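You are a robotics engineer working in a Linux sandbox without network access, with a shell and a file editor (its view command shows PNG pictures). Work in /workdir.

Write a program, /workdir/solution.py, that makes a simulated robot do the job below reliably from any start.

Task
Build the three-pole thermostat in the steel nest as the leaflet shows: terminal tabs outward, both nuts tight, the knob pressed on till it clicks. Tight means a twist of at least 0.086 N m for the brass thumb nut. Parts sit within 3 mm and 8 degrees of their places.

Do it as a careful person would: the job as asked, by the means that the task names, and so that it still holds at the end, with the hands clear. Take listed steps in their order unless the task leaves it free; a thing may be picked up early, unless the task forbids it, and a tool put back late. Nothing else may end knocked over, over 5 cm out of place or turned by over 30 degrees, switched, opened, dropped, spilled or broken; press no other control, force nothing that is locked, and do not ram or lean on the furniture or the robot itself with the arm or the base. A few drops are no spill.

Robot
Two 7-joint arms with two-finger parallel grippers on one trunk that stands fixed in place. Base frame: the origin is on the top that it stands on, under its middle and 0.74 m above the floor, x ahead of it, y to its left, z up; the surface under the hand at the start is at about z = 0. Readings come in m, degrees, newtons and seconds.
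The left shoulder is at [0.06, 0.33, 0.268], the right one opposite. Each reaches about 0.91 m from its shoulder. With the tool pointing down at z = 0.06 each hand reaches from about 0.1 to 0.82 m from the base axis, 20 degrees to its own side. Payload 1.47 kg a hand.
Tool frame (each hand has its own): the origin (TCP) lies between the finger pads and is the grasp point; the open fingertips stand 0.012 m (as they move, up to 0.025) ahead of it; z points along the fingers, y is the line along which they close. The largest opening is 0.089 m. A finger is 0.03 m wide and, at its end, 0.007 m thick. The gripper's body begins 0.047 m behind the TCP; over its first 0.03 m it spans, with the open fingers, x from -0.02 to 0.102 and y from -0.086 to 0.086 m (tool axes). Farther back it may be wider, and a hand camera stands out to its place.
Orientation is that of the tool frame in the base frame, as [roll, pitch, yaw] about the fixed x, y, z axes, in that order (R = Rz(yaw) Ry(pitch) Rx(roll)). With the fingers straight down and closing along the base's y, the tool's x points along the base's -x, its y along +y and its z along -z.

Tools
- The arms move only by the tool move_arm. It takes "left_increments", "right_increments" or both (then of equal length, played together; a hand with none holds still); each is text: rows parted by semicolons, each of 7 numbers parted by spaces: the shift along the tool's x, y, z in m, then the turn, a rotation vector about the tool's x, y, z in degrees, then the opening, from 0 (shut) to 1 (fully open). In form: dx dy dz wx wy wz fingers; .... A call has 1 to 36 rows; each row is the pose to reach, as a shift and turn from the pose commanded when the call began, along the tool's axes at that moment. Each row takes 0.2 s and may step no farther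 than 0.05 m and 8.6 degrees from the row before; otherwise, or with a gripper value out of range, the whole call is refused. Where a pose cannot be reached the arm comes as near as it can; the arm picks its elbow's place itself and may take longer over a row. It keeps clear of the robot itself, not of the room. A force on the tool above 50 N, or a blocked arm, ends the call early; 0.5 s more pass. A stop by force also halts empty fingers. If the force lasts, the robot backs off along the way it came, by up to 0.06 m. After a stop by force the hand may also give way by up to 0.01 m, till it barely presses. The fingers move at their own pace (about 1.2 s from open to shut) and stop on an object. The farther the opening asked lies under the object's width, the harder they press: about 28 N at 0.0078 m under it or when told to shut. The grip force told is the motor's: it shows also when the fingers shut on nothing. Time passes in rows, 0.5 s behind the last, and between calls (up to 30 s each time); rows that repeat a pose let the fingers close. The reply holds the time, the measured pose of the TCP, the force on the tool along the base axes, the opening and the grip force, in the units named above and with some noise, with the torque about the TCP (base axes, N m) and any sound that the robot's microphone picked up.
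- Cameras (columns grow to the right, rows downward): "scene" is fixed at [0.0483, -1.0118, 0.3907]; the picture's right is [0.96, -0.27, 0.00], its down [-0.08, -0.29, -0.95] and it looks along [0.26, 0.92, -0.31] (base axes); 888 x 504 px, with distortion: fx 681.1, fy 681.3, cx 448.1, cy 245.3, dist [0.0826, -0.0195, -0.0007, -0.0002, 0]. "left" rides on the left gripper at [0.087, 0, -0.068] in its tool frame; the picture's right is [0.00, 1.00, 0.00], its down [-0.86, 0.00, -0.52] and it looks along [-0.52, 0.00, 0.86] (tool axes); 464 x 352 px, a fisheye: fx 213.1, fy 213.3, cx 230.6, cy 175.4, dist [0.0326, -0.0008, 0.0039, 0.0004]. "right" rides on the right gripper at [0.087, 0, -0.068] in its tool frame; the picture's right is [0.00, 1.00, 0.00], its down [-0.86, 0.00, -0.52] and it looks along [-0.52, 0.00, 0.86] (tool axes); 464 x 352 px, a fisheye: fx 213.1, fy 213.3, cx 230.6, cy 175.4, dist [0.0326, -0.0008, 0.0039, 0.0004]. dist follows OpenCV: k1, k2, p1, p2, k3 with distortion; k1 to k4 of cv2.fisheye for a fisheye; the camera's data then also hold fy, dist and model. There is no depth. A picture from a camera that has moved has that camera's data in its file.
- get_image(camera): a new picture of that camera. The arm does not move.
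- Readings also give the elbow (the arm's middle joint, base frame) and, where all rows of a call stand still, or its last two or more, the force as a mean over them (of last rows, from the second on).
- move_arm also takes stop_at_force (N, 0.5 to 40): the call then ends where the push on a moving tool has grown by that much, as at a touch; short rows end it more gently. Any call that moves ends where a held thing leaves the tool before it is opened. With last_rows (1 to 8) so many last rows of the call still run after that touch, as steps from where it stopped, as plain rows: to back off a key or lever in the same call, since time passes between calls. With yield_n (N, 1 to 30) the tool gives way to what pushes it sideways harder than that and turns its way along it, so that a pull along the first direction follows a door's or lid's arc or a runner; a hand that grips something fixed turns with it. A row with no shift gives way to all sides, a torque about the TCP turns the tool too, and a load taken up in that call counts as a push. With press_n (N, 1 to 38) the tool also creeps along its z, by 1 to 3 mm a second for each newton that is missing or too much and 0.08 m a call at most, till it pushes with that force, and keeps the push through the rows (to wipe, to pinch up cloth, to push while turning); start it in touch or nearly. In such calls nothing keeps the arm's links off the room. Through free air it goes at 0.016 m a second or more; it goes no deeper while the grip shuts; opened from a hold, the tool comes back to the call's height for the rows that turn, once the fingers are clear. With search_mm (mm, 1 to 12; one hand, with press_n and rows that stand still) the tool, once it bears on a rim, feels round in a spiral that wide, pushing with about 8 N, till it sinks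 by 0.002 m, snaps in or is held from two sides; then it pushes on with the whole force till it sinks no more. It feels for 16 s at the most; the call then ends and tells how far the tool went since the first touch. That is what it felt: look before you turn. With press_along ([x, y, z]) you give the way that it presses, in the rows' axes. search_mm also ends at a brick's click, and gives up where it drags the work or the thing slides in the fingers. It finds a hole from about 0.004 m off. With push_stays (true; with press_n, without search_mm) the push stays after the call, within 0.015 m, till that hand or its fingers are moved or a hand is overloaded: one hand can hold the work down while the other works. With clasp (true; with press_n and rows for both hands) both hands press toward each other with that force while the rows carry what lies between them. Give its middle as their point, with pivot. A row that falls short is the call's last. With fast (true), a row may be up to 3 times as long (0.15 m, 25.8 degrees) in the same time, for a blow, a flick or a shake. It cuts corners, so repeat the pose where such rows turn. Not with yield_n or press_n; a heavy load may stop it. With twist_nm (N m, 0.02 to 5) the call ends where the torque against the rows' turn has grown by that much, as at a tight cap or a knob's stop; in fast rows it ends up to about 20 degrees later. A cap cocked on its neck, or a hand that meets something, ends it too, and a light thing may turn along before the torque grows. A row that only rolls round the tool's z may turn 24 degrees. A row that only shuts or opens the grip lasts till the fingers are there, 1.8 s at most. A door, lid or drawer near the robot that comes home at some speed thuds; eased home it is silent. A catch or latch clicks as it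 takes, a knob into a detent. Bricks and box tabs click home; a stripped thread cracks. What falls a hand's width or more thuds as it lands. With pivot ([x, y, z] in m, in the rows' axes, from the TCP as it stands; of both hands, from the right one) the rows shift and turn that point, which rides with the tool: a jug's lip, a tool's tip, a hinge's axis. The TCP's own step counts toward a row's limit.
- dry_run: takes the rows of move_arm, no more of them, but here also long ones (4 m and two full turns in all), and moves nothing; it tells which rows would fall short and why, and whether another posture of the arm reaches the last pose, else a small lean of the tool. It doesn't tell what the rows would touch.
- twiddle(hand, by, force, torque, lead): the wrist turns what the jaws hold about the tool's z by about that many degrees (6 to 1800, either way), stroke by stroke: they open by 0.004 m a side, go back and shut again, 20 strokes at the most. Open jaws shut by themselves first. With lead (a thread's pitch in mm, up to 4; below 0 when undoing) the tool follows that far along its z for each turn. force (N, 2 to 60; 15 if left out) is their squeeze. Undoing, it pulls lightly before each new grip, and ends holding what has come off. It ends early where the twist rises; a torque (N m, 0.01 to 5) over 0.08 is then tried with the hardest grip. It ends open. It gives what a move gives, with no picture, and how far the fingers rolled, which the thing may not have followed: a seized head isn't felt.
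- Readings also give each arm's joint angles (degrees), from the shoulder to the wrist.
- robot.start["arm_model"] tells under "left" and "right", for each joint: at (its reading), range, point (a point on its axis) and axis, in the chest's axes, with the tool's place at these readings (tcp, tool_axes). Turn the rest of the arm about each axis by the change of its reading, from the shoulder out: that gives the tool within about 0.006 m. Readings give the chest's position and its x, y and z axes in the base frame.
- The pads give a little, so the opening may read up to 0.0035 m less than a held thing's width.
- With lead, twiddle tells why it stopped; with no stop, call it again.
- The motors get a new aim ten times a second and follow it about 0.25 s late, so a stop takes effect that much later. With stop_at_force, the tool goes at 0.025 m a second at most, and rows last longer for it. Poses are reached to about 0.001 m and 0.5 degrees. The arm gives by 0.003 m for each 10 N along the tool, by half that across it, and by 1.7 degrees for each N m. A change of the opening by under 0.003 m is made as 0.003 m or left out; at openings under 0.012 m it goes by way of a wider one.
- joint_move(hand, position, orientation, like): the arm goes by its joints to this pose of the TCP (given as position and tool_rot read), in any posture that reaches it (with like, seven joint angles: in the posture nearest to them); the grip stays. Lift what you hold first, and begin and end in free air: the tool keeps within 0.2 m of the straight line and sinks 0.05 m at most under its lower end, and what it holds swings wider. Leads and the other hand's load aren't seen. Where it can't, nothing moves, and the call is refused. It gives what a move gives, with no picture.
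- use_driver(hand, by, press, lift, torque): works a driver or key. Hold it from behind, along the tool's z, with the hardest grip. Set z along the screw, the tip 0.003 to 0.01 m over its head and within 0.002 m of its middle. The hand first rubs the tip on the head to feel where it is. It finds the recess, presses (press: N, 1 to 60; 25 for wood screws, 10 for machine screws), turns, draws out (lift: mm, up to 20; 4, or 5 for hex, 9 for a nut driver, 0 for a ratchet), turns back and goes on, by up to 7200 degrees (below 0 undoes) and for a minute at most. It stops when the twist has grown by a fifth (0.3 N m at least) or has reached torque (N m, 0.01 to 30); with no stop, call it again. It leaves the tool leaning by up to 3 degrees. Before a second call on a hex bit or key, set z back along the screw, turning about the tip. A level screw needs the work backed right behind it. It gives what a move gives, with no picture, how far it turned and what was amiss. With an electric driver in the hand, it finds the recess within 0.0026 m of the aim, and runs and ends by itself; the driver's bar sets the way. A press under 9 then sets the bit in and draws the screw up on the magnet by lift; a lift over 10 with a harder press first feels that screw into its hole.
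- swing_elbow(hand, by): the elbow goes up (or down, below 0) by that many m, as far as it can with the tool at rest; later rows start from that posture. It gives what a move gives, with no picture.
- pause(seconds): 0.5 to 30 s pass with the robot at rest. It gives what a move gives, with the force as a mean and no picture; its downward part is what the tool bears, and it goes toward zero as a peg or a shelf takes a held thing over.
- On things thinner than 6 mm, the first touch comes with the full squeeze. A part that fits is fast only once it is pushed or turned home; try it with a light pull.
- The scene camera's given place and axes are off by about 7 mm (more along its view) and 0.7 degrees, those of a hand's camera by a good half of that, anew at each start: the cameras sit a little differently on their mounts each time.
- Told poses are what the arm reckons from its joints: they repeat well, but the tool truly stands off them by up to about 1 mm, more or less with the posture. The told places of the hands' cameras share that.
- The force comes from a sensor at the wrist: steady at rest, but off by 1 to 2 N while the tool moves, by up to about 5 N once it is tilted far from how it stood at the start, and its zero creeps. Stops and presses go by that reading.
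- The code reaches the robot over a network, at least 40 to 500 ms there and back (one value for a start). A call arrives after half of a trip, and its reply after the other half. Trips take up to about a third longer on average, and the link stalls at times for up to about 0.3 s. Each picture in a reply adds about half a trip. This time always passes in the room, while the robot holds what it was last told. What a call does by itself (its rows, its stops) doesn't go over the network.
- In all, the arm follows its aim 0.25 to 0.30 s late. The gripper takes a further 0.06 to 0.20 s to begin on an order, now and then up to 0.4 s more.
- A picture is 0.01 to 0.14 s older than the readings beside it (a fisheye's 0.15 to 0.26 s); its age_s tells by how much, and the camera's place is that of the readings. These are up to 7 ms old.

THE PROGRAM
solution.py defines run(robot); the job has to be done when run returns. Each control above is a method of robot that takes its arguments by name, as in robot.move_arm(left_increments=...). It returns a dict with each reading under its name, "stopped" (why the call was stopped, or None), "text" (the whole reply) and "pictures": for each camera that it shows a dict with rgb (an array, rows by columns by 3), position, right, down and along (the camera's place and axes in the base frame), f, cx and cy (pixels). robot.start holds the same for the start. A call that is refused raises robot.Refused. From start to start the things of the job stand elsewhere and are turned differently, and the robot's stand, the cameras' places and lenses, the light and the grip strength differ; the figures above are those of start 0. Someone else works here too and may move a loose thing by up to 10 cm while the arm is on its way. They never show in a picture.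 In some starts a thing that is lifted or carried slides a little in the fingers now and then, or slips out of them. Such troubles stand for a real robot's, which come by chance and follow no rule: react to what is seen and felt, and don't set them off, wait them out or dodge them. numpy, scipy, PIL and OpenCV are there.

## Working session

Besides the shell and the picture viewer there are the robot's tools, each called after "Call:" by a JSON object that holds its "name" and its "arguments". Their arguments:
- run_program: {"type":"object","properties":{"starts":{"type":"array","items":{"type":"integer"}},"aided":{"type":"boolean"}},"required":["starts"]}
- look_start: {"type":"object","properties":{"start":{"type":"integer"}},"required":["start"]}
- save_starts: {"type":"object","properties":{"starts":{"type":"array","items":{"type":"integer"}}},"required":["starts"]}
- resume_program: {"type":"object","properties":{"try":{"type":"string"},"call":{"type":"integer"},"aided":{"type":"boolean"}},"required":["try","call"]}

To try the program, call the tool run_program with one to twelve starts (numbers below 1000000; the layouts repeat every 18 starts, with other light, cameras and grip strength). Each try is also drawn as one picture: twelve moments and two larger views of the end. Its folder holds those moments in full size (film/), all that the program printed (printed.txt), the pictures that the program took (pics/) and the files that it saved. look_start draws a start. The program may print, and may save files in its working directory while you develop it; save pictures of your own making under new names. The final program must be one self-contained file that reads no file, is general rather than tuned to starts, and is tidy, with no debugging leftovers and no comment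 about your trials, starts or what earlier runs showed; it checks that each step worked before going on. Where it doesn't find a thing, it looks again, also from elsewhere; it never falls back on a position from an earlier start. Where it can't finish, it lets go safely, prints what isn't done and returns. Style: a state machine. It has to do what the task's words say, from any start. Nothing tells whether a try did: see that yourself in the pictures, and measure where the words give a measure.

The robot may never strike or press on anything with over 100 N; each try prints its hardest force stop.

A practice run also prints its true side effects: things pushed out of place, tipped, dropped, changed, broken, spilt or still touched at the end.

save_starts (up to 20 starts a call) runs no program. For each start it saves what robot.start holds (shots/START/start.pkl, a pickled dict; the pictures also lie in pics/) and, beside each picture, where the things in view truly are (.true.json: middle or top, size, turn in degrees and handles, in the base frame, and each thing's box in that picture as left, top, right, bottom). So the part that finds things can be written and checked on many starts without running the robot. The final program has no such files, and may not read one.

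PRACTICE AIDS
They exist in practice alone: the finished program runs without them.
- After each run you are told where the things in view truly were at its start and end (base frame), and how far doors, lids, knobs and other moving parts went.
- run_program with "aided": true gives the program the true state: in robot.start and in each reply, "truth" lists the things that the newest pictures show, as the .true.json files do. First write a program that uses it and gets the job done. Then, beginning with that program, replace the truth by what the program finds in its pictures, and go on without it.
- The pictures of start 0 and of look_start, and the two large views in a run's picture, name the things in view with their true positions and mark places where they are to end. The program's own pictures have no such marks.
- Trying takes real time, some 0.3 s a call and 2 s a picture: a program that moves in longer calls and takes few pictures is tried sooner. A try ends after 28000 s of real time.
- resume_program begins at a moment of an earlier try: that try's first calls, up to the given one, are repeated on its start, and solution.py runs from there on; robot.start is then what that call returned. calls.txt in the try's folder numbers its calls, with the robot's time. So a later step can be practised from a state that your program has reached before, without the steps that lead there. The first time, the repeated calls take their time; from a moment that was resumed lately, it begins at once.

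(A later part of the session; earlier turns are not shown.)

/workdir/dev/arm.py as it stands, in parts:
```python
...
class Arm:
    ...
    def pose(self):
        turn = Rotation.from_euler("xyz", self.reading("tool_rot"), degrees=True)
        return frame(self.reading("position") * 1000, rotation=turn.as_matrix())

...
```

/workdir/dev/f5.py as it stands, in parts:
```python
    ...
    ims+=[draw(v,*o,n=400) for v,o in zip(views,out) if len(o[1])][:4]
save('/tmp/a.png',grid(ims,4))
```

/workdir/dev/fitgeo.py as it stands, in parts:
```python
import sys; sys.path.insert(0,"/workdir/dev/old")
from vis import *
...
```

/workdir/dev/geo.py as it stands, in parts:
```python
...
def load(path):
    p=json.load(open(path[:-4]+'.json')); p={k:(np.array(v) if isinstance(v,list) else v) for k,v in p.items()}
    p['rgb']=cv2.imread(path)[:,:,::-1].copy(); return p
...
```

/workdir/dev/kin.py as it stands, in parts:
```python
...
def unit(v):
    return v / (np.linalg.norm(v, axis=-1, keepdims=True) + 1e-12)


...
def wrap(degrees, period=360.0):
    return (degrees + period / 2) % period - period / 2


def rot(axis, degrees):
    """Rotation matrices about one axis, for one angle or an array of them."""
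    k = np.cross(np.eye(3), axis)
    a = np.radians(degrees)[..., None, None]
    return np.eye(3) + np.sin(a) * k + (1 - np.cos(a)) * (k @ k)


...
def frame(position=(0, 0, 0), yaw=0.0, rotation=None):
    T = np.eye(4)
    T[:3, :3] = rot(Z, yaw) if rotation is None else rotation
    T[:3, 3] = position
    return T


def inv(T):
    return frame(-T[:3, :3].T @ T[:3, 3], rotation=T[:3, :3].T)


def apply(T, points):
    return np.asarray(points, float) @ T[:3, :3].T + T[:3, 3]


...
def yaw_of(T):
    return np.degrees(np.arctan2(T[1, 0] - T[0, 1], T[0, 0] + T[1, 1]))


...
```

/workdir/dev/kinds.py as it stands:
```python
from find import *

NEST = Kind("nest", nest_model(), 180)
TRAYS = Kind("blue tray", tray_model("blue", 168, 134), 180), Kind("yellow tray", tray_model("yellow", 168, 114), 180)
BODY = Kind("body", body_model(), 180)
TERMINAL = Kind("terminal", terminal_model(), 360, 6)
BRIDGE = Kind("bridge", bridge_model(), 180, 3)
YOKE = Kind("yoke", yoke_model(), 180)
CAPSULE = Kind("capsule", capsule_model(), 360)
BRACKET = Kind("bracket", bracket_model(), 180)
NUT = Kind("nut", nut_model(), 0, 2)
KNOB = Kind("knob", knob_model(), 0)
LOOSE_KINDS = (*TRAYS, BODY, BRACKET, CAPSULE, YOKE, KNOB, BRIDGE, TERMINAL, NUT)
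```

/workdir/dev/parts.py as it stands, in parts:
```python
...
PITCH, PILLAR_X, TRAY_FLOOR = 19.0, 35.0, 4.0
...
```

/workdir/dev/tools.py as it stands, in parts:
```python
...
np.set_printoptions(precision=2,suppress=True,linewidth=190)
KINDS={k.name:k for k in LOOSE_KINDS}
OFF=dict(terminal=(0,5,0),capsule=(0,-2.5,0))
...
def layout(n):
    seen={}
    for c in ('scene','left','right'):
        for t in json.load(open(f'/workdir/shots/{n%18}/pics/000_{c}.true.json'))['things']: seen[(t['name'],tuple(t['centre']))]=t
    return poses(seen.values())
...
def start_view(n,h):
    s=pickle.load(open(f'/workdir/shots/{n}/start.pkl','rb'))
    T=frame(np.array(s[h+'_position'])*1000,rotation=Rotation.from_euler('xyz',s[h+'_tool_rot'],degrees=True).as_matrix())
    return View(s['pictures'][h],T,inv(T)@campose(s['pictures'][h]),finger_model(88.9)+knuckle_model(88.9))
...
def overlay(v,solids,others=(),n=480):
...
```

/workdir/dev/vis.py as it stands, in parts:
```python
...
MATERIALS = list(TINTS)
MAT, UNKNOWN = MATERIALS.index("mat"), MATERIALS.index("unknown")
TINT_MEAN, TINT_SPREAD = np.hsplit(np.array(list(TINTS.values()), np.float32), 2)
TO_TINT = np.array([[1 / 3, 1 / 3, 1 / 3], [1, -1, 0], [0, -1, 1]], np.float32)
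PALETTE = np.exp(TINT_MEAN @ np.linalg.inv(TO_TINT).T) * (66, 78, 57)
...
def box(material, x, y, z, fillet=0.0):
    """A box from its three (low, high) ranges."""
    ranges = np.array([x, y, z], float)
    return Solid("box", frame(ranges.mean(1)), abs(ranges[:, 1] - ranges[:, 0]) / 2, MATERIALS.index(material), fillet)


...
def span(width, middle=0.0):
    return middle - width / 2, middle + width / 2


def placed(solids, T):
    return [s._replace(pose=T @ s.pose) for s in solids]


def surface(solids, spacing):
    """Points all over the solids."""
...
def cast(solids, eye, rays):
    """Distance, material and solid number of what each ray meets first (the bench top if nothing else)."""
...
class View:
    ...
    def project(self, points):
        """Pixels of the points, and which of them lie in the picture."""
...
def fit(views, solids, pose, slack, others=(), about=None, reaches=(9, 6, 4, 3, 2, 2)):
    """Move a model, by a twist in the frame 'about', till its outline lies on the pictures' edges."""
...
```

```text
  false 2 right nut (np.float64(0.6161382089433342), np.float64(0.5625), np.int64(9)) [227.  13.   4.] [368.35  37.81]
2 ['0.34(37)', '0.40(32)', '0.31(236)', '0.29(254)', '0.85(0)', '0.21(192)', '0.29(72)', '0.25(237)']
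  false 3 left bracket (np.float64(0.6534191176083569), np.float64(0.4897959183673469), np.int64(48)) [323. 158.   0.] [200.01  56.94]
  false 3 left nut (np.float64(0.7095308706205773), np.float64(0.42857142857142855), np.int64(6)) [638.   4.   4.] [144.49 206.73]
  weak 3 right capsule [] [287.23  26.49]
  false 3 right terminal (np.float64(0.6049515989837547), np.float64(0.5625), np.int64(9)) [602. -77.   4.] [289.18 192.04]
  false 3 right terminal (np.float64(0.8043384369999865), np.float64(0.42857142857142855), np.int64(3)) [ 646. -157.   -0.] [252.95 206.47]
  false 3 right terminal (np.float64(0.9482407752292601), np.float64(0.625), np.int64(5)) [ 575. -200.   -0.] [235.02 181.26]
  false 3 right terminal (np.float64(0.8679498811540177), np.float64(1.0), np.int64(5)) [589. -68.  -0.] [293.14 186.23]
  false 3 right terminal (np.float64(0.7311636211188605), np.float64(0.45), np.int64(9)) [ 461. -157.    0.] [257.8  131.11]
  false 3 right terminal (np.float64(0.7908800683660258), np.float64(0.36363636363636365), np.int64(4)) [ 594. -188.   -0.] [240.26 188.47]
  false 3 right terminal (np.float64(0.8746325987572733), np.float64(0.6666666666666666), np.int64(4)) [ 617. -176.   -0.] [245.48 196.76]
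  false 3 right nut (np.float64(0.8305613094602928), np.float64(0.375), np.int64(3)) [612. -90.   4.] [282.76 195.62]
3 ['0.84(13)', '0.19(707)', '0.22(691)', '0.28(171)', '0.93(0)', '0.28(228)', '0.19(343)', '0.29(195)']
  false 4 left yoke (np.float64(0.6704076704358155), np.float64(0.421875), np.int64(27)) [396. 428.  -0.] [401.32 126.82]
  false 4 left bridge (np.float64(0.8536858318043807), np.float64(0.6842105263157895), np.int64(13)) [ 363. -313.    0.] [ 52.8  112.86]
  weak 4 left terminal [] [240.56  72.56]
  weak 4 left terminal [] [213.85  64.82]
  weak 4 left terminal [] [187.79  58.65]
  weak 4 left terminal [] [207.16  92.13]
  weak 4 left terminal [] [181.39  85.54]
  false 4 left terminal (np.float64(1.0), np.float64(0.5), np.int64(5)) [ 547. -135.    4.] [138.92 188.18]
  false 4 left terminal (np.float64(0.983219245661536), np.float64(0.3333333333333333), np.int64(6)) [430. -46.  -0.] [171.41 134.33]
  false 4 left terminal (np.float64(0.8211262741015081), np.float64(0.75), np.int64(9)) [539. -46.   4.] [177.73 185.62]
  false 4 left terminal (np.float64(0.8184832375601693), np.float64(0.4166666666666667), np.int64(5)) [ 461. -148.    4.] [124.28 151.86]
  false 4 left terminal (np.float64(0.9665430551121817), np.float64(0.4), np.int64(6)) [435. -84.  -0.] [152.1  137.62]
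  false 4 left terminal (np.float64(0.9440377044157159), np.float64(0.3333333333333333), np.int64(4)) [534.   8.   4.] [203.76 183.36]
  false 4 left nut (np.float64(0.6982302485366224), np.float64(0.48), np.int64(12)) [346.  21.   4.] [205.17  87.22]
  false 4 left nut (np.float64(0.6510576544461323), np.float64(0.48), np.int64(12)) [317.  81.   4.] [242.41  68.86]
  false 4 right bracket (np.float64(0.7524875042943645), np.float64(0.6896551724137931), np.int64(40)) [ 457. -427.   -0.] [138.73 159.8 ]
  weak 4 right terminal [] [329.69  92.01]
  false 4 right terminal (np.float64(0.8464429852451852), np.float64(0.4), np.int64(4)) [430. -96.   0.] [282.23 147.99]
  false 4 right terminal (np.float64(0.892791032113307), np.float64(0.47619047619047616), np.int64(10)) [ 209. -341.    0.] [161.94  44.43]
  false 4 right terminal (np.float64(0.6684789919085623), np.float64(0.8333333333333334), np.int64(5)) [ 473. -147.   -0.] [258.33 165.09]
  false 4 right terminal (np.float64(0.8273617054346706), np.float64(0.625), np.int64(5)) [ 449. -149.    0.] [258.02 155.67]
  false 4 right nut (np.float64(0.7717167960902358), np.float64(0.3333333333333333), np.int64(6)) [289.  -2.   4.] [331.86  88.22]
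  false 4 right nut (np.float64(0.8078884775080155), np.float64(0.625), np.int64(10)) [315.  84.   4.] [363.65 104.18]
  false 4 right nut (np.float64(0.7838452161470945), np.float64(0.5), np.int64(8)) [302.  41.   4.] [348.81  96.13]
  false 4 right nut (np.float64(0.660490798976522), np.float64(0.5294117647058824), np.int64(9)) [350.  28.   4.] [339.91 116.86]
4 ['0.86(0)', '0.42(88)', '0.28(176)', '0.26(375)', '0.74(6)', '0.23(155)', '0.30(400)', '0.37(330)']
  weak 5 left yellow tray [] [211.57  27.11]
  false 5 left bracket (np.float64(0.5911950323917833), np.float64(0.6190476190476191), np.int64(52)) [447. 120.   0.] [187.62 128.86]
  false 5 left bracket (np.float64(0.6456076222888262), np.float64(0.4888888888888889), np.int64(44)) [617. 213.  -0.] [241.21 209.03]
  weak 5 left terminal [] [64.82 39.92]
  weak 5 left terminal [] [69.58 63.66]
  weak 5 left terminal [] [75.31 87.86]
  weak 5 left terminal [] [85.33 31.13]
  weak 5 left terminal [] [89.86 56.01]
  weak 5 left terminal [] [95.24 80.91]
  false 5 left terminal (np.float64(0.9505029243041407), np.float64(0.7391304347826086), np.int64(17)) [593.  24.   0.] [149.77 199.01]
  false 5 left terminal (np.float64(0.9578811667644563), np.float64(0.26666666666666666), np.int64(8)) [268. 109.   0.] [173.41  17.56]
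  false 5 left terminal (np.float64(0.9588097202734556), np.float64(0.34375), np.int64(11)) [337. 199.  -0.] [235.25  59.57]
  false 5 left terminal (np.float64(0.9499657302928284), np.float64(0.4827586206896552), np.int64(14)) [282.  98.  -0.] [166.98  26.7 ]
  false 5 left terminal (np.float64(0.9611757585536966), np.float64(0.5), np.int64(14)) [261.  87.  -0.] [159.49  14.27]
  false 5 left terminal (np.float64(0.925724250193489), np.float64(0.8), np.int64(24)) [377. 158.  -0.] [208.64  85.45]
  false 5 left terminal (np.float64(0.8202578100838792), np.float64(0.5), np.int64(16)) [276. 217.   0.] [248.23  19.64]
  false 5 left terminal (np.float64(0.6669936292765795), np.float64(0.46875), np.int64(15)) [358. 191.  -0.] [230.13  73.24]
  false 5 right blue tray (np.float64(0.6752677005208565), np.float64(0.6185567010309279), np.int64(60)) [219. -68.  -0.] [331.82   4.51]
  false 5 right terminal (np.float64(0.9852360012743473), np.float64(0.6), np.int64(3)) [375. 183.  -0.] [425.25 114.52]
  false 5 right terminal (np.float64(0.959839426640359), np.float64(0.5), np.int64(4)) [385. 155.   0.] [415.74 117.32]
  false 5 right nut (np.float64(0.7982213455799098), np.float64(0.4166666666666667), np.int64(10)) [348. -36.   4.] [343.97  85.42]
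5 ['0.77(0)', '0.23(247)', '0.34(175)', '0.00(286)', '0.25(628)', '0.21(669)', '0.10(594)', '0.26(267)']
  weak 6 left yellow tray (np.float64(0.840086781870783), np.float64(0.14761904761904762), np.int64(31)) [288.42  91.68]
  false 6 left terminal (np.float64(0.9831387491704235), np.float64(0.56), np.int64(14)) [ 390. -261.    0.] [88.61 84.14]
  false 6 left terminal (np.float64(0.9737422055110037), np.float64(0.2777777777777778), np.int64(10)) [389.  -7.   0.] [259.25  70.4 ]
  false 6 left terminal (np.float64(0.859979998538259), np.float64(0.6428571428571429), np.int64(18)) [349.  57.   0.] [306.9   45.13]
  false 6 left terminal (np.float64(0.8469475992993287), np.float64(0.5555555555555556), np.int64(20)) [373.  -3.  -0.] [262.4  58.7]
  false 6 left terminal (np.float64(0.8625897732830857), np.float64(0.5757575757575758), np.int64(19)) [358.  34.  -0.] [290.35  49.82]
  false 6 right body (np.float64(0.6984934023648318), np.float64(0.6666666666666666), np.int64(74)) [ 464. -141.   -0.] [394.36 136.56]
  false 6 right terminal (np.float64(0.9607982839670204), np.float64(0.6363636363636364), np.int64(14)) [ 393. -271.    0.] [353.05  97.03]
  false 6 right terminal (np.float64(0.8913612090270508), np.float64(0.5), np.int64(13)) [ 293. -369.    0.] [309.71  34.47]
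  false 6 right terminal (np.float64(0.6998947134082347), np.float64(0.46153846153846156), np.int64(6)) [ 535. -806.   -0.] [ 92.83 164.63]
  false 6 right terminal (np.float64(0.8702645666190553), np.float64(0.7), np.int64(14)) [ 395. -259.   -0.] [358.39  98.81]
  false 6 right nut (np.float64(0.8420706575712475), np.float64(0.3076923076923077), np.int64(4)) [ 522. -831.   -0.] [ 82.79 160.13]
  false 6 right nut (np.float64(0.6413791546497283), np.float64(0.4666666666666667), np.int64(7)) [ 527. -795.   -0.] [ 95.7  161.68]
6 ['0.29(45)', '0.34(23)', '0.32(238)', '0.26(197)', '0.78(0)', '0.36(300)', '0.39(377)', '0.29(729)']
  false 7 left terminal (np.float64(0.9330554822237095), np.float64(0.45454545454545453), np.int64(10)) [441.  41.   4.] [190.3  106.26]
  false 7 left terminal (np.float64(0.8620315541756364), np.float64(0.4666666666666667), np.int64(7)) [431.  20.  -0.] [178.07 100.31]
  false 7 left terminal (np.float64(0.784078769507863), np.float64(0.6538461538461539), np.int64(17)) [381. 133.   4.] [246.96  69.2 ]
  false 7 left terminal (np.float64(0.8074177499990085), np.float64(0.4375), np.int64(7)) [448.  56.  -0.] [200.22 109.14]
  false 7 left terminal (np.float64(0.80151094670684), np.float64(0.3333333333333333), np.int64(10)) [437.  55.   4.] [198.63 103.72]
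< truncated lines 137-217 >
....7518319488999857), np.float64(0.35), np.int64(7)) [377. 206.   0.] [226.54  93.37]
  false 11 left terminal (np.float64(0.9546536687467903), np.float64(0.5), np.int64(7)) [355.  61.  -0.] [132.8   84.26]
  false 11 left terminal (np.float64(0.9338874943752695), np.float64(0.6875), np.int64(11)) [ 417. -170.    0.] [ 42.55 132.5 ]
  false 11 left terminal (np.float64(0.8612195610885058), np.float64(0.5555555555555556), np.int64(5)) [410.  33.  -0.] [122.89 118.95]
  false 11 left nut (np.float64(0.8859560905580003), np.float64(0.375), np.int64(3)) [376. 191.   0.] [217.04  92.61]
  false 11 right yoke (np.float64(0.6478867995898131), np.float64(0.4639175257731959), np.int64(45)) [ 531. -150.    0.] [221.73 161.67]
  false 11 right terminal (np.float64(0.9778986718935888), np.float64(0.7333333333333333), np.int64(11)) [393. 215.   4.] [412.62 102.1 ]
  false 11 right terminal (np.float64(0.9353950084011309), np.float64(0.2727272727272727), np.int64(3)) [344.  64.  -0.] [352.83  61.58]
  false 11 right terminal (np.float64(0.895758006105698), np.float64(0.43333333333333335), np.int64(13)) [ 419. -166.    0.] [210.41  98.24]
  false 11 right terminal (np.float64(0.9123088579474715), np.float64(0.42857142857142855), np.int64(6)) [473. 179.   4.] [389.77 138.92]
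  false 11 right terminal (np.float64(0.6898973591736502), np.float64(0.5), np.int64(4)) [334. 111.  -0.] [376.4   60.75]
  false 11 right terminal (np.float64(0.7841053240486222), np.float64(0.5), np.int64(5)) [365. 164.   4.] [397.11  83.34]
  false 11 right terminal (np.float64(0.7576256928407794), np.float64(0.5), np.int64(4)) [348. 131.  -0.] [384.21  70.47]
  false 11 right terminal (np.float64(0.8955331266876764), np.float64(0.5), np.int64(5)) [378. 195.   4.] [407.4   93.34]
  false 11 right nut (np.float64(0.832305156435976), np.float64(0.375), np.int64(3)) [348.  65.   0.] [352.93  64.16]
11 ['0.78(8)', '0.36(102)', '0.32(366)', '0.31(69)', '0.85(0)', '0.21(100)', '0.26(258)', '0.19(71)']
  false 12 left bracket (np.float64(0.7454010794075446), np.float64(0.6842105263157895), np.int64(39)) [ 414. -235.   -0.] [ 80.73 132.12]
  false 12 left terminal (np.float64(0.8630773072672215), np.float64(0.75), np.int64(6)) [248. 270.  -0.] [330.72  41.21]
  false 12 left terminal (np.float64(0.8448347596150195), np.float64(0.4), np.int64(6)) [400. 162.   0.] [267.55 118.04]
  false 12 left terminal (np.float64(0.7485749852422799), np.float64(0.4), np.int64(4)) [307. 298.  -0.] [340.71  75.11]
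  false 12 left terminal (np.float64(0.860106663537847), np.float64(0.3333333333333333), np.int64(4)) [347. 308.  -0.] [342.62  95.98]
  false 12 left terminal (np.float64(0.8860873170848141), np.float64(0.625), np.int64(10)) [285. 169.  -0.] [274.52  55.32]
  false 12 left terminal (np.float64(0.6147680530752548), np.float64(0.7), np.int64(7)) [325. 303.  -0.] [341.95  84.38]
  false 12 left terminal (np.float64(0.7522777301010701), np.float64(0.35714285714285715), np.int64(5)) [305. 122.   0.] [247.16  65.66]
  false 12 left terminal (np.float64(0.5533952398921241), np.float64(0.6666666666666666), np.int64(6)) [287. 288.  -0.] [337.55  63.46]
  false 12 left terminal (np.float64(0.8933088434260846), np.float64(0.6666666666666666), np.int64(8)) [266. 221.   0.] [304.31  47.47]
  false 12 left nut (np.float64(0.5366749737292287), np.float64(0.7777777777777778), np.int64(7)) [311. 131.   0.] [252.09  69.11]
  false 12 left nut (np.float64(0.6491039263388421), np.float64(1.0), np.int64(6)) [305. 127.   0.] [250.41  65.46]
  weak 12 right blue tray [] [368.07  26.46]
  false 12 right terminal (np.float64(0.7482143251900786), np.float64(0.38461538461538464), np.int64(5)) [287. 164.   0.] [388.81  88.54]
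  false 12 right terminal (np.float64(0.818549826292185), np.float64(0.4642857142857143), np.int64(13)) [ 303. -141.   -0.] [249.95  80.62]
  false 12 right nut (np.float64(0.7406995383215985), np.float64(0.5), np.int64(8)) [298. 131.   0.] [376.35  91.23]
12 ['0.82(0)', '0.45(273)', '0.33(227)', '0.25(77)', '0.73(4)', '0.33(241)', '0.28(155)', '0.25(69)']
  weak 13 left yellow tray (np.float64(0.737162835605609), np.float64(0.11764705882352941), np.int64(22)) [196.3  116.12]
  false 13 left yoke (np.float64(0.7172918647997837), np.float64(0.4166666666666667), np.int64(25)) [474. 680.  -0.] [412.47 127.4 ]
  weak 13 left terminal [] [180.83  23.66]
  weak 13 left terminal [] [157.34  10.45]
  false 13 left terminal (np.float64(0.9488332622562697), np.float64(0.38095238095238093), np.int64(8)) [497. 154.   0.] [149.65 131.31]
  false 13 left terminal (np.float64(0.9220111361645776), np.float64(0.48148148148148145), np.int64(13)) [420. 174.  -0.] [154.98  86.86]
  false 13 left terminal (np.float64(0.9412593289784329), np.float64(0.6), np.int64(9)) [523. -45.   0.] [ 69.28 149.71]
  false 13 left terminal (np.float64(0.7530643300629355), np.float64(0.38461538461538464), np.int64(10)) [506. 187.  -0.] [168.23 135.2 ]
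  false 13 left terminal (np.float64(0.9390378887996734), np.float64(0.35714285714285715), np.int64(10)) [427. 298.  -0.] [231.34  87.07]
  false 13 left terminal (np.float64(0.8571390813272632), np.float64(0.6), np.int64(15)) [520. 235.  -0.] [195.54 141.43]
  false 13 right blue tray (np.float64(0.6715405368909932), np.float64(0.5806451612903226), np.int64(54)) [273. 229.   0.] [421.29  45.29]
  false 13 right bracket (np.float64(0.6394539754134937), np.float64(0.6153846153846154), np.int64(48)) [ 469. -219.   -0.] [185.83 126.58]
  false 13 right bridge (np.float64(0.7815559472406505), np.float64(0.6923076923076923), np.int64(9)) [469. 218.   0.] [398.47 135.52]
  false 13 right terminal (np.float64(0.9688460407980011), np.float64(0.5555555555555556), np.int64(10)) [405. 166.   0.] [388.18 103.33]
  false 13 right terminal (np.float64(0.8804253763939283), np.float64(0.48), np.int64(12)) [541. -60.   0.] [272.71 162.83]
  false 13 right terminal (np.float64(0.8905253549767816), np.float64(0.5384615384615384), np.int64(14)) [ 504. -120.    0.] [241.83 144.35]
  false 13 right terminal (np.float64(0.8293946464453646), np.float64(0.6666666666666666), np.int64(8)) [506. 151.   0.] [370.81 149.77]
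  false 13 right terminal (np.float64(0.8395185570689018), np.float64(0.5), np.int64(10)) [421. 163.   0.] [385.41 111.12]
  false 13 right terminal (np.float64(0.8963763968763865), np.float64(0.36363636363636365), np.int64(4)) [518. 194.  -0.] [384.13 155.76]
  false 13 right nut (np.float64(0.6025638452442422), np.float64(0.5625), np.int64(9)) [ 266. -179.    0.] [205.67   4.29]
  false 13 right nut (np.float64(0.7305122480721666), np.float64(0.375), np.int64(6)) [484. 152.  -0.] [373.99 139.86]
13 ['0.84(9)', '0.37(251)', '0.29(405)', '0.36(263)', '0.93(0)', '0.38(78)', '0.27(313)', '0.33(307)']
  false 14 left knob (np.float64(0.5847344311729028), np.float64(0.5625), np.int64(9)) [664. 368.   0.] [333.51 219.19]
  weak 14 left terminal [] [261.34   4.6 ]
  weak 14 left terminal [] [228.69   3.68]
  weak 14 left terminal [] [196.85   4.78]
  false 14 left terminal (np.float64(0.8935937873782503), np.float64(0.7142857142857143), np.int64(15)) [ 333. -209.    0.] [40.42 73.76]
  false 14 left terminal (np.float64(0.8755403155708379), np.float64(0.6363636363636364), np.int64(7)) [ 357. -266.    0.] [24.92 91.26]
  false 14 left terminal (np.float64(0.7223882096114111), np.float64(0.7142857142857143), np.int64(20)) [348. 184.   4.] [262.39  54.17]
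  false 14 left terminal (np.float64(0.677114963844879), np.float64(0.47368421052631576), np.int64(9)) [403. 102.  -0.] [206.14  90.92]
  false 14 left terminal (np.float64(0.6300665676694744), np.float64(0.5769230769230769), np.int64(15)) [393. 110.   4.] [210.68  84.88]
  false 14 left terminal (np.float64(0.8266247838146765), np.float64(0.5), np.int64(9)) [445. 103.  -0.] [207.95 117.7 ]
  false 14 left terminal (np.float64(0.8413187850884517), np.float64(0.42857142857142855), np.int64(6)) [339. 259.   0.] [312.36  53.23]
  false 14 left terminal (np.float64(0.8204737143894317), np.float64(0.35294117647058826), np.int64(6)) [376. 101.  -0.] [204.92  72.88]
  false 14 left nut (np.float64(0.4890333289573561), np.float64(1.0), np.int64(5)) [443. 261.  -0.] [306.55 118.39]
  weak 14 right bridge (np.float64(0.552536642447302), np.float64(0.47058823529411764), np.int64(16)) [409.6  108.43]
  weak 14 right bridge (np.float64(0.5668758835847763), np.float64(0.48484848484848486), np.int64(16)) [392.87 105.69]
  false 14 right terminal (np.float64(0.9222724339249688), np.float64(0.8), np.int64(4)) [353. 247.   0.] [436.71  91.68]
  false 14 right terminal (np.float64(0.9101262621047858), np.float64(0.5517241379310345), np.int64(16)) [ 359. -278.    0.] [145.46  68.86]
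  false 14 right terminal (np.float64(0.9104653758840829), np.float64(0.696969696969697), np.int64(23)) [ 339. -211.    0.] [189.19  51.22]
  false 14 right terminal (np.float64(0.9205704377112639), np.float64(0.6666666666666666), np.int64(4)) [443. 247.  -0.] [425.06 133.96]
  false 14 right terminal (np.float64(0.8492409445373357), np.float64(0.3333333333333333), np.int64(3)) [376. 247.  -0.] [433.76 102.88]
  false 14 right terminal (np.float64(0.8009379166007927), np.float64(0.5714285714285714), np.int64(4)) [347. 102.  -0.] [384.52  73.56]
14 ['0.75(0)', '0.23(99)', '0.32(652)', '0.22(72)', '0.71(6)', '0.32(104)', '0.29(280)', '0.25(581)']
  false 15 left terminal (np.float64(0.9638197508384002), np.float64(0.7), np.int64(7)) [487. -95.  -0.] [146.27 163.85]
  false 15 left terminal (np.float64(0.9083234226964108), np.float64(0.5555555555555556), np.int64(5)) [468. -91.  -0.] [146.27 155.12]
  false 15 left terminal (np.float64(0.9102040602336866), np.float64(0.43478260869565216), np.int64(10)) [398.  -4.   0.] [186.17 118.21]
  false 15 left nut (np.float64(0.6674531353217512), np.float64(1.0), np.int64(4)) [429.  80.   0.] [234.44 134.11]
  false 15 right terminal (np.float64(0.9568069660476446), np.float64(0.42857142857142855), np.int64(3)) [435.  76.   4.] [388.62 147.21]
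  false 15 right terminal (np.float64(0.9680891958251056), np.float64(0.6875), np.int64(11)) [ 512. -581.    0.] [ 96.33 176.01]
  false 15 right terminal (np.float64(0.9158037266691909), np.float64(0.6666666666666666), np.int64(2)) [525.  29.   0.] [360.49 180.7 ]
  false 15 right terminal (np.float64(0.9280210593952812), np.float64(0.2857142857142857), np.int64(2)) [455.  71.   4.] [384.59 154.97]
15 ['0.87(5)', '0.38(252)', '0.35(80)', '0.30(156)', '0.93(0)', '0.35(80)', '0.34(270)', '0.22(173)']
  false 16 left terminal (np.float64(0.933339199081434), np.float64(0.8571428571428571), np.int64(12)) [ 481. -202.    0.] [ 55.98 149.16]
  false 16 left terminal (np.float64(0.9171109761972618), np.float64(0.38461538461538464), np.int64(5)) [551.  17.   4.] [148.93 177.81]
  false 16 left nut (np.float64(0.8661831481137675), np.float64(1.0), np.int64(1)) [538. 167.   0.] [225.62 170.92]
  false 16 right bracket (np.float64(0.6329109999781042), np.float64(0.4909090909090909), np.int64(27)) [197. -32.  -0.] [297.54  21.43]
  false 16 right terminal (np.float64(0.9909026742441529), np.float64(0.7142857142857143), np.int64(10)) [ 403. -436.   -0.] [103.64 129.44]
  false 16 right terminal (np.float64(0.9742496348667292), np.float64(1.0), np.int64(2)) [557.  37.   0.] [308.07 187.47]
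  false 16 right terminal (np.float64(0.9559811037707697), np.float64(0.5882352941176471), np.int64(10)) [ 485. -211.    0.] [203.71 160.38]
  false 16 right terminal (np.float64(0.9314033374545515), np.float64(0.375), np.int64(6)) [442.  38.  -0.] [317.73 143.94]
  false 16 right terminal (np.float64(0.9520550676521004), np.float64(0.375), np.int64(3)) [551.  14.   0.] [300.01 185.4 ]
  false 16 right nut (np.float64(0.8430949656789871), np.float64(0.5), np.int64(8)) [305. 141.   4.] [370.57  87.61]
16 ['0.88(0)', '0.27(75)', '0.32(243)', '0.77(3)', '0.35(307)', '0.38(71)', '0.32(211)']
  weak 17 left terminal [] [190.58  31.35]
  weak 17 left terminal [] [168.03  27.78]
  weak 17 left terminal [] [146.44  25.15]
  weak 17 left terminal [] [185.56  55.02]
  weak 17 left terminal [] [163.55  51.3 ]
  weak 17 left terminal [] [142.5   48.37]
  false 17 left terminal (np.float64(0.9150324188070041), np.float64(0.45454545454545453), np.int64(5)) [456. 207.  -0.] [244.32 150.57]
  false 17 left terminal (np.float64(0.9441372453559791), np.float64(0.25), np.int64(1)) [463.  66.  -0.] [181.02 153.43]
  false 17 left terminal (np.float64(0.9009417732821796), np.float64(0.3333333333333333), np.int64(3)) [480. 166.   0.] [225.7  160.39]
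  false 17 left terminal (np.float64(0.8962768850274699), np.float64(0.42857142857142855), np.int64(3)) [497. 127.   0.] [208.42 166.97]
  weak 17 right blue tray [] [377.95  11.09]
  weak 17 right terminal [] [354.23  10.61]
  false 17 right terminal (np.float64(0.9688265038219955), np.float64(0.3333333333333333), np.int64(3)) [498. 136.   0.] [383.05 156.04]
  false 17 right terminal (np.float64(0.9005291303353956), np.float64(0.5555555555555556), np.int64(5)) [477. 169.   4.] [397.42 149.  ]
  false 17 right terminal (np.float64(0.7647560889094647), np.float64(0.4090909090909091), np.int64(9)) [404.  63.   0.] [367.11 110.04]
  false 17 right terminal (np.float64(0.7554599379147485), np.float64(0.38095238095238093), np.int64(8)) [395.  84.   0.] [376.59 107.09]
  false 17 right nut (np.float64(0.870685298574254), np.float64(1.0), np.int64(1)) [515. 107.   0.] [370.52 162.53]
17 ['0.78(0)', '0.35(290)', '0.26(65)', '0.35(277)', '0.69(10)', '0.20(276)', '0.27(314)', '0.21(232)']
154.75305581092834
blue tray 14 true [[0.0, 0.0, 0.78], [0.0, 0.0, 0.79], [0.0, 0.0, 0.73]] false 78 [0.31 0.46 0.65] err [[10.0, 12.4, 14.0], [74.3, 84.8, 87.7]]
yellow tray 24 true [[0.0, 0.41, 0.75], [0.0, 0.6, 0.76], [0.0, 0.16, 0.79]] false 88 [0.33 0.46 0.77] err [[4.1, 10.1, 14.7], [77.3, 88.8, 89.2]]
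body 13 true [[0.5, 0.8, 0.92], [0.62, 0.7, 0.9], [0.36, 0.89, 0.95]] false 98 [0.35 0.41 0.69] err [[3.7, 6.9, 14.9], [0.3, 0.9, 28.1]]
bracket 18 true [[0.84, 0.93, 0.98], [0.78, 0.88, 0.97], [0.92, 0.96, 0.99]] false 124 [0.41 0.53 0.73] err [[5.2, 9.4, 11.7], [0.3, 0.6, 0.8]]
capsule 19 true [[0.0, 0.68, 0.77], [0.0, 0.64, 0.69], [0.0, 0.76, 0.87]] false 87 [0.29 0.41 0.53] err [[4.8, 7.3, 9.0], [0.6, 1.2, 2.0]]
yoke 9 true [[0.64, 0.83, 0.95], [0.81, 0.82, 0.93], [0.44, 0.84, 0.98]] false 131 [0.41 0.52 0.58] err [[4.8, 8.0, 10.1], [0.6, 6.3, 26.6]]
knob 17 true [[0.62, 0.66, 0.75], [0.71, 0.73, 0.8], [0.49, 0.53, 0.67]] false 117 [0.34 0.44 0.59] err [[4.4, 8.7, 14.8], [0.0, 0.0, 0.0]]
bridge 67 true [[0.0, 0.65, 0.9], [0.0, 0.62, 0.95], [0.0, 0.55, 0.88]] false 108 [0.42 0.51 0.78] err [[4.5, 7.9, 12.1], [1.9, 6.7, 89.1]]
terminal 93 true [[0.0, 0.0, 0.0], [0.0, 0.0, 0.0], [0.0, 0.0, 0.0]] false 259 [0.63 0.81 0.98] err [[4.2, 11.6, 13.4], [42.3, 166.5, 178.5]]
nut 8 true [[0.0, 0.0, 0.84], [0.0, 0.0, 0.82], [0.0, 0.0, 0.89]] false 169 [0.43 0.62 0.92] err [[6.7, 9.2, 9.3], [0.0, 0.0, 0.0]]
```

```bash
cd /workdir/dev; cat > find.py <<'EOF'
from parts import *
from dataclasses import dataclass
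from functools import cached_property
from scipy import ndimage

FLOOR = -1
SURE = 0.62


class Probes:
    """Groups of points, each with the material that a picture should show there and a weight."""

    def __init__(self, groups):
        points, materials, weights = zip(*groups)
        self.groups, self.points = groups, np.concatenate(points)
        self.sizes = np.array([len(p) for p in points])
        self.starts = np.cumsum(self.sizes) - self.sizes
        self.material = np.repeat(materials, self.sizes)
        self.weights = np.array(weights) / sum(weights)

    def fewer(self, stride):
        return Probes([(points[::stride], material, weight) for points, material, weight in self.groups])

    def score(self, likeness, seen):
        """From 0 to 1, how well all groups are borne out; what is out of sight counts as doubtful."""
        share = np.add.reduceat(np.where(seen, likeness, 0.35), self.starts, axis=-1) / self.sizes
        return np.exp(np.log(0.06 + 0.94 * share) @ self.weights)


def thinned(points, count):
    return points[np.random.default_rng(0).permutation(len(points))[:count]]


def probes_from_above(solids):
    """Probes on the faces that the solids turn upward, the largest first, and on the floor all round them."""
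    radius = np.linalg.norm(surface(solids, 5)[:, :2], axis=1).max() + 9
    ticks, cell = np.linspace(-radius, radius, 120, retstep=True)
    grid = np.stack([*np.meshgrid(ticks, ticks), np.full((120, 120), 10.0)], -1)
    eye = np.array([0, 0, 4000.0])
    rays = unit(grid - eye).reshape(-1, 3)
    depth, _, number = cast(solids, eye, rays)
    points, number = (eye + depth[:, None] * rays).reshape(grid.shape), number.reshape(120, 120)
    faces = []
    for i, solid in enumerate(solids):
        inset = ndimage.distance_transform_edt(number == i) * cell
        area = np.sum(number == i) * cell ** 2
        if solid.material != UNKNOWN and area > 35:
            face = points[inset > min(2.0, 0.45 * inset.max())]
            faces.append((thinned(face, int(np.clip(0.8 * area ** 0.5, 4, 30))), solid.material, area ** 0.4))
    away, (rows, columns) = ndimage.distance_transform_edt(number < 0, return_indices=True)
    points[..., 2] = points[rows, columns, 2]
    halo = points[(away * cell > 3.5) & (away * cell < 7)]
    sectors = np.array_split(halo[np.argsort(np.arctan2(halo[:, 1], halo[:, 0]))], 6)
    weight = sum(face[2] for face in faces) / 7
    return Probes(sorted(faces, key=lambda face: -face[2]) + [(thinned(s, 8), FLOOR, weight) for s in sectors])


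class Kind:
    """One sort of thing. It looks the same when turned by 'period' degrees (0: by any angle)."""

    def __init__(self, name, solids, period, count=1, home="mat"):
        self.name, self.solids, self.period, self.count = name, solids, period, count
        self.home = MATERIALS.index(home)
        self.cloud = surface(solids, 4.0)
        self.radius = np.linalg.norm(self.cloud[:, :2], axis=1).max()
        self.height = self.cloud[:, 2].max()

    @cached_property
    def probes(self):
        return probes_from_above(self.solids)


@dataclass(eq=False)
class Thing:
    """A thing at its place; 'score' tells how surely it was seen there and 'pixel' how finely."""
    kind: Kind
    pose: np.ndarray
    score: float = 1.0
    pixel: float = 0.0

    @property
    def place(self):
        return self.pose[:3, 3]

    @property
    def solids(self):
        return placed(self.kind.solids, self.pose)

    @property
    def cloud(self):
        return apply(self.pose, self.kind.cloud)


def solids_of(things):
    return [solid for thing in things for solid in thing.solids]


def floor_under(places, trays):
    """The height and material of what bears a thing at each place."""
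    height, material = np.zeros(places.shape[:-1]), np.full(places.shape[:-1], MAT)
    for tray in trays:
        bottom = tray.kind.solids[0]
        inside = np.all(abs(apply(inv(tray.pose), places)[..., :2]) < bottom.half[:2], axis=-1)
        height[inside], material[inside] = TRAY_FLOOR, bottom.material
    return height, material


class Scan:
    """A view told apart into materials, less the pixels that known solids cover."""

    def __init__(self, view, known):
        self.view, self.rays = view, view.rays(2)
        self.free = np.ones(view.rgb.shape[:2], bool)
        self.cover(view.hand + known)
        colours = view.rgb[::2, ::2][(self.rays[..., 2] < -0.6) & self.free[::2, ::2]]
        green = colours[colours[:, 1] > 1.08 * colours[:, [0, 2]].max(1)]
        mat = np.median(green, axis=0) if len(green) > 200 else PALETTE[MAT] - 6
        tint = np.log((cv2.GaussianBlur(view.rgb, (0, 0), 0.6) + 6) / (mat + 6)).astype(np.float32) @ TO_TINT.T
        misfit = np.stack([np.sum(((tint - m) / s) ** 2, -1) for m, s in zip(TINT_MEAN, TINT_SPREAD)])
        misfit[UNKNOWN] = 14
        self.likeness = np.exp(-0.25 * (misfit - misfit.min(0)))

    def cover(self, solids):
        hit = cast(solids, self.view.eye, self.rays.reshape(-1, 3))[2].reshape(self.rays.shape[:2]) >= 0
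        self.free &= cv2.resize(hit.astype(np.uint8), self.free.shape[::-1], interpolation=cv2.INTER_NEAREST) == 0

    def read(self, points, material):
        """How much the points look like their materials, and which of them are seen at all."""
        pixels, inside = self.view.project(points)
        u, v = (np.where(inside, pixels[..., k] + 0.5, 0).astype(int) for k in (0, 1))
        return self.likeness[material, v, u], inside & self.free[v, u]

    def shows(self, points, reach):
        """Which of the points lie in plain view, steeply below the camera and within the reach."""
        offsets = points - self.view.eye
        distance = np.linalg.norm(offsets, axis=-1)
        return self.read(points, MAT)[1] & (distance < reach) & (offsets[..., 2] < -0.55 * distance)

    def scores(self, probes, places, yaw, floors):
        """How well the probes are borne out at each of the places."""
        points, halo = places[:, None] + probes.points @ rot(Z, yaw).T, probes.material == FLOOR
        likeness, seen = self.read(points, np.where(halo, floors[:, None], probes.material))
        points[..., 2] = places[:, 2:]
        low, low_seen = self.read(points[:, halo], floors[:, None])
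        likeness[:, halo] = np.maximum(likeness[:, halo] * seen[:, halo], low * low_seen)
        seen[:, halo] &= low_seen
        return probes.score(likeness, seen)

    def colour(self, thing, trays):
        """How well the colours bear out a thing; one away from where its kind is kept counts less."""
        floors = floor_under(thing.place[None], trays)[1]
        score = self.scores(thing.kind.probes, thing.place[None], yaw_of(thing.pose), floors)[0]
        return score * (1 if floors[0] == thing.kind.home else 0.85)

    def candidates(self, kind, trays, reach):
        """Poses where the colours suit the kind, the likeliest first."""
        (face, material, _), eye = kind.probes.groups[0], self.view.eye
        step, radius = np.clip(kind.radius / 10, 1.8, 6), min(reach, 1.5 * eye[2])
        ticks = np.arange(-radius, radius, step)
        grid = np.stack([*np.meshgrid(ticks + eye[0], ticks + eye[1]), np.zeros((len(ticks),) * 2)], -1)
        grid[..., 2], floors = floor_under(grid, trays)
        likeness, seen = self.read(grid + Z * face[0, 2], material)
        size = 2 * int(np.linalg.norm(face[:, :2], axis=1).min() / step) + 1
        chosen = cv2.dilate((seen & (likeness > 0.5)).astype(np.uint8), np.ones((size, size))) > 0
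        chosen[chosen] = self.shows(grid[chosen] + Z * face[0, 2], reach)
        places, floors = grid[chosen], floors[chosen]
        yaws = np.arange(0, max(kind.period, 1), 10 if kind.radius > 30 else 15, dtype=float)
        for probes, stride, most in ((kind.probes.fewer(3), 2, 120 * kind.count), (kind.probes, 1, None)):
            if not len(places):
                return []
            scores = np.array([self.scores(probes, places, yaw, floors) for yaw in yaws[::stride]])
            order = np.argsort(-scores.max(0))[:most]
            places, floors, scores = places[order], floors[order], scores[:, order]
        best, found = scores.max(0), []
        while best.max() > 0.45 and len(found) < kind.count + 2:
            i = np.argmax(best)
            found.append(frame(places[i], yaws[np.argmax(scores[:, i])]))
            best[np.linalg.norm(places - places[i], axis=1) < 0.8 * kind.radius + 6] = 0
        return found

    def examine(self, kind, pose, trays):
        """The thing of this kind that best fits the picture near the pose, scored by its colours and outline."""
        pixel = np.linalg.norm(pose[:3, 3] - self.view.eye) / self.view.focal[0]
        wide = np.clip(kind.radius / 8 / pixel, 3, 10)
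        found = fit([self.view], kind.solids, pose, (3, 3, 0.01, 0.01, 0.01, 6 if kind.period else 0.01),
                    solids_of(trays), reaches=(round(wide), round(0.6 * wide + 1), 3, 2))
        thing = Thing(kind, found.pose, pixel=pixel)
        thing.score = self.colour(thing, trays) ** 0.65 * found.quality ** 0.35
        thing.info = round(self.colour(thing, trays), 2), round(found.quality, 2), int(found.count)  #dev
        return thing

    def things(self, kinds, trays, reach):
        """The things of these kinds that the view shows; the surest claims its pixels first."""
        found, accepted = [], []
        for kind in kinds:
            found += [self.examine(kind, pose, trays) for pose in self.candidates(kind, trays, reach)]
        self.rejected = found  #dev
        colours = [self.colour(thing, trays) for thing in found]
        for thing, colour in sorted(zip(found, colours), key=lambda pair: -pair[0].score * pair[0].kind.radius ** 0.08):
            if thing.score > SURE and self.colour(thing, trays) > 0.8 * colour:
                accepted.append(thing)
                self.cover(thing.solids[1:] if thing.kind.name.endswith("tray") else thing.solids)
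        return accepted
EOF
sed -i 's/360, 6)/360, 6, "blue")/; s/180, 3)/180, 3, "yellow")/; s/^LOOSE_KINDS.*/PARTS = (BODY, TERMINAL, BRIDGE, YOKE, CAPSULE, BRACKET, NUT, KNOB)/' kinds.py
sed -i 's/KINDS={k.name:k for k in LOOSE_KINDS}/KINDS={k.name:k for k in TRAYS+PARTS}/' tools.py
cat > /tmp/d1.py <<'EOF'
import sys; sys.path.insert(0,'/workdir/dev')
from tools import *
nests=pickle.load(open('/workdir/dev/nests.pkl','rb'))
res={k:([],[],[]) for k in KINDS}; t=time.time(); ims=[]
for n in range(18):
    L=layout(n); N=nests[n]; N=N if (n==5 or (n!=3 and N[0,1]>0)) else N@frame(yaw=180); line=[]; trays=[]
    for h in ('left','right'):
        v=start_view(n,h); S=Scan(v,placed(NEST.solids+[box('paper',span(640),(215,500),(0,1))],N))
        new=S.things(TRAYS,[],520); rej=S.rejected; trays=new+[x for x in trays if x.kind not in [y.kind for y in new]]
        S.cover([s for x in trays for s in x.solids[1:]]); free=S.free.copy()
        found=new+S.things(PARTS,trays,520); rej=rej+S.rejected; S.free=free
        for k in TRAYS+PARTS:
            f=[x for x in found if x.kind is k]; tr=[T for kk,T in L if kk==k.name]
            if k in TRAYS:
                c=np.mean([T[:3,3] for kk,T in L if kk==('terminal' if 'blue' in k.name else 'bridge')],0); tr=[frame(c)]
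            for T in tr:
                m=[x for x in f if np.linalg.norm(x.pose[:2,3]-T[:2,3])<20]
                if S.shows(apply(T,k.cloud),480).mean()>0.9:
                    res[k.name][0].append(m[0].score if m else 0)
                    if not m: print('  miss',n,h,k.name,[x.info for x in rej if x.kind is k and np.linalg.norm(x.place-T[:3,3])<20],v.project(T[:3,3])[0].round())
                if m: res[k.name][2].append((np.linalg.norm(m[0].pose[:2,3]-T[:2,3]),abs(wrap(yaw_of(m[0].pose)-yaw_of(T),k.period or 1e-3))))
            for x in f:
                if min([np.linalg.norm(x.pose[:2,3]-T[:2,3]) for T in tr]+[99])>20:
                    res[k.name][1].append(x.score); print('  false',n,h,k.name,*x.info,x.place.round(),v.project(x.place)[0].round()); ims.append(overlay(v,x.solids,n=200))
print(time.time()-t)
for k,(a,b,c) in res.items(): print(k,len(a),'true',np.percentile(a,[0,10,50],axis=0).T.round(2).tolist(),'false',len(b),'err',np.percentile(c,[50,90,100],axis=0).T.round(1).tolist())
if ims: cv2.imwrite('/tmp/a.png',grid(ims[:40],8))
EOF
python /tmp/d1.py | sed 's/np.float64//g' | tail -70
```

```text
  miss 0 left yellow tray [((0.49), (0.31), 58)] [249.  90.]
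  false 0 left terminal 0.79 0.75 12 [ 390. -367.   -0.] [44. 92.]
  miss 0 left bridge [] [275.  78.]
  miss 0 left bridge [] [249.  90.]
  miss 0 left bridge [] [224. 103.]
  miss 1 left yellow tray [((0.55), (0.55), 101)] [158. 112.]
  miss 1 left terminal [] [183.  14.]
  miss 1 left terminal [] [156.  25.]
  miss 1 left bridge [] [183. 105.]
  miss 1 left bridge [] [158. 112.]
  miss 1 left bridge [] [135. 119.]
  miss 2 left yellow tray [((0.52), (0.13), 20)] [235. 160.]
  miss 2 left terminal [] [213.  21.]
  miss 2 left terminal [] [187.  24.]
  miss 2 left terminal [] [162.  30.]
  miss 2 left terminal [] [216.  47.]
  miss 2 left terminal [] [191.  50.]
  miss 2 left terminal [] [165.  55.]
  false 2 left terminal 0.68 0.55 11 [ 334. -187.    0.] [95. 91.]
  miss 2 left bridge [] [256. 156.]
  miss 2 left bridge [] [235. 160.]
  miss 2 left bridge [] [214. 164.]
  miss 2 left nut [] [137. 136.]
  miss 2 left nut [] [98. 92.]
  false 2 right terminal 0.62 0.78 18 [ 432. -107.    0.] [303. 129.]
  miss 2 right nut [] [303. 130.]
  false 2 right nut 0.59 0.87 13 [224.  59.   4.] [386.  41.]
  miss 3 left yoke [] [204.  57.]
  false 4 left bridge 0.72 0.62 13 [ 363. -312.    0.] [ 53. 113.]
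  false 4 right bracket 0.76 0.69 40 [ 457. -427.   -0.] [139. 160.]
  miss 5 left terminal [] [70. 64.]
  miss 5 left terminal [] [75. 88.]
  miss 5 left terminal [] [85. 31.]
  miss 5 left terminal [] [90. 56.]
  miss 5 left terminal [] [95. 81.]
  false 5 right terminal 0.77 0.62 8 [605.  39.   0.] [346. 207.]
  false 5 right terminal 0.79 0.4 10 [ 491. -126.    0.] [284. 160.]
  false 6 right terminal 0.72 0.58 15 [ 459. -423.    0.] [273. 126.]
  false 6 right terminal 0.69 0.52 13 [ 449. -393.   -0.] [289. 122.]
  false 7 left terminal 0.63 0.63 17 [380. 129.   4.] [245.  68.]
  false 7 right terminal 0.73 0.5 14 [ 402. -135.   -0.] [334.  93.]
  false 7 right terminal 0.75 0.46 13 [ 428. -162.   -0.] [316. 108.]
  false 8 right terminal 0.73 0.55 11 [425.  40.   4.] [362. 125.]
  miss 9 right terminal [] [421.  54.]
  miss 11 left yellow tray [((0.52), (0.14), 28)] [179. 110.]
  false 11 left terminal 0.76 0.79 11 [ 417. -171.    0.] [ 42. 132.]
  miss 11 left bridge [] [206. 121.]
  miss 11 left bridge [] [180. 110.]
  miss 11 left bridge [] [153.  99.]
  false 11 right nut 0.65 0.69 11 [ 524. -429.    0.] [ 86. 160.]
  false 12 right nut 0.58 0.87 13 [140. 134.   4.] [388.  18.]
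  miss 13 left terminal [] [181.  24.]
  miss 13 left terminal [] [157.  10.]
  miss 13 right terminal [] [395.  34.]
  false 13 right terminal 0.59 0.69 11 [482. 191.   4.] [389. 141.]
  false 14 left terminal 0.72 0.83 10 [ 356. -275.    0.] [22. 92.]
  miss 14 right bridge [((0.59), (0.49), 17), ((0.67), (0.29), 8)] [410. 108.]
  miss 14 right bridge [((0.5), (0.89), 32)] [393. 106.]
  false 15 right terminal 0.72 0.54 7 [ 513. -583.    0.] [ 96. 176.]
  miss 16 left yellow tray [((0.61), (0.53), 94)] [180. 151.]
  false 16 left terminal 0.75 0.86 12 [ 481. -202.    0.] [ 56. 149.]
  miss 16 left bridge [] [204. 148.]
  miss 16 left bridge [] [180. 151.]
  miss 16 left bridge [] [157. 154.]
  miss 17 left bridge [] [235. 132.]
  miss 17 left bridge [] [216. 141.]
  miss 17 left bridge [] [198. 149.]
  miss 17 right bridge [] [380. 135.]
55.16379261016846Traceback (most recent call last):
  File "/tmp/d1.py", line 26, in <module>
    for k,(a,b,c) in res.items(): print(k,len(a),'true',np.percentile(a,[0,10,50],axis=0).T.round(2).tolist(),'false',len(b),'err',np.percentile(c,[50,90,100],axis=0).T.round(1).tolist())
                                                        ~~~~~~~~~~~~~^^^^^^^^^^^^^^^^^^^^
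    return _quantile_unchecked(
        a, q, axis, out, overwrite_input, method, keepdims, weights)
    return _ureduce(a,
                    func=_quantile_ureduce_func,
    ...<5 lines>...
                    overwrite_input=overwrite_input,
                    method=method)
    r = func(a, **kwargs)
    result = _quantile(arr,
                       quantiles=q,
    ...<2 lines>...
                       out=out,
                       weights=wgt)
    slices_having_nans = np.isnan(arr[-1, ...])
                                  ~~~^^^^^^^^^
IndexError: index -1 is out of bounds for axis 0 with size 0
```

```bash
cd /workdir/dev; cat > /tmp/d2.py <<'EOF'
import sys; sys.path.insert(0,'/workdir/dev')
from tools import *
ims=[]
for n,h in ((0,'left'),(2,'left'),(16,'left')):
    v=start_view(n,h); S=Scan(v,[])
    lab=(PALETTE[S.likeness.argmax(0)]*1.0).clip(0,255); lab[S.likeness.argmax(0)==UNKNOWN]=(255,0,255); lab[S.likeness.argmax(0)==MATERIALS.index('brass')]=(0,255,255)
    ims+=[cv2.resize(x[:220,30:330].astype(np.uint8),None,fx=2,fy=2,interpolation=0)[:,:,::-1] for x in (v.rgb,lab,np.stack([S.likeness[MATERIALS.index(m)] for m in ('yellow','brass','blue')],-1)*255)]
cv2.imwrite('/tmp/a.png',grid(ims,3))
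EOF
python /tmp/d2.py
```

```text
(no output)
```

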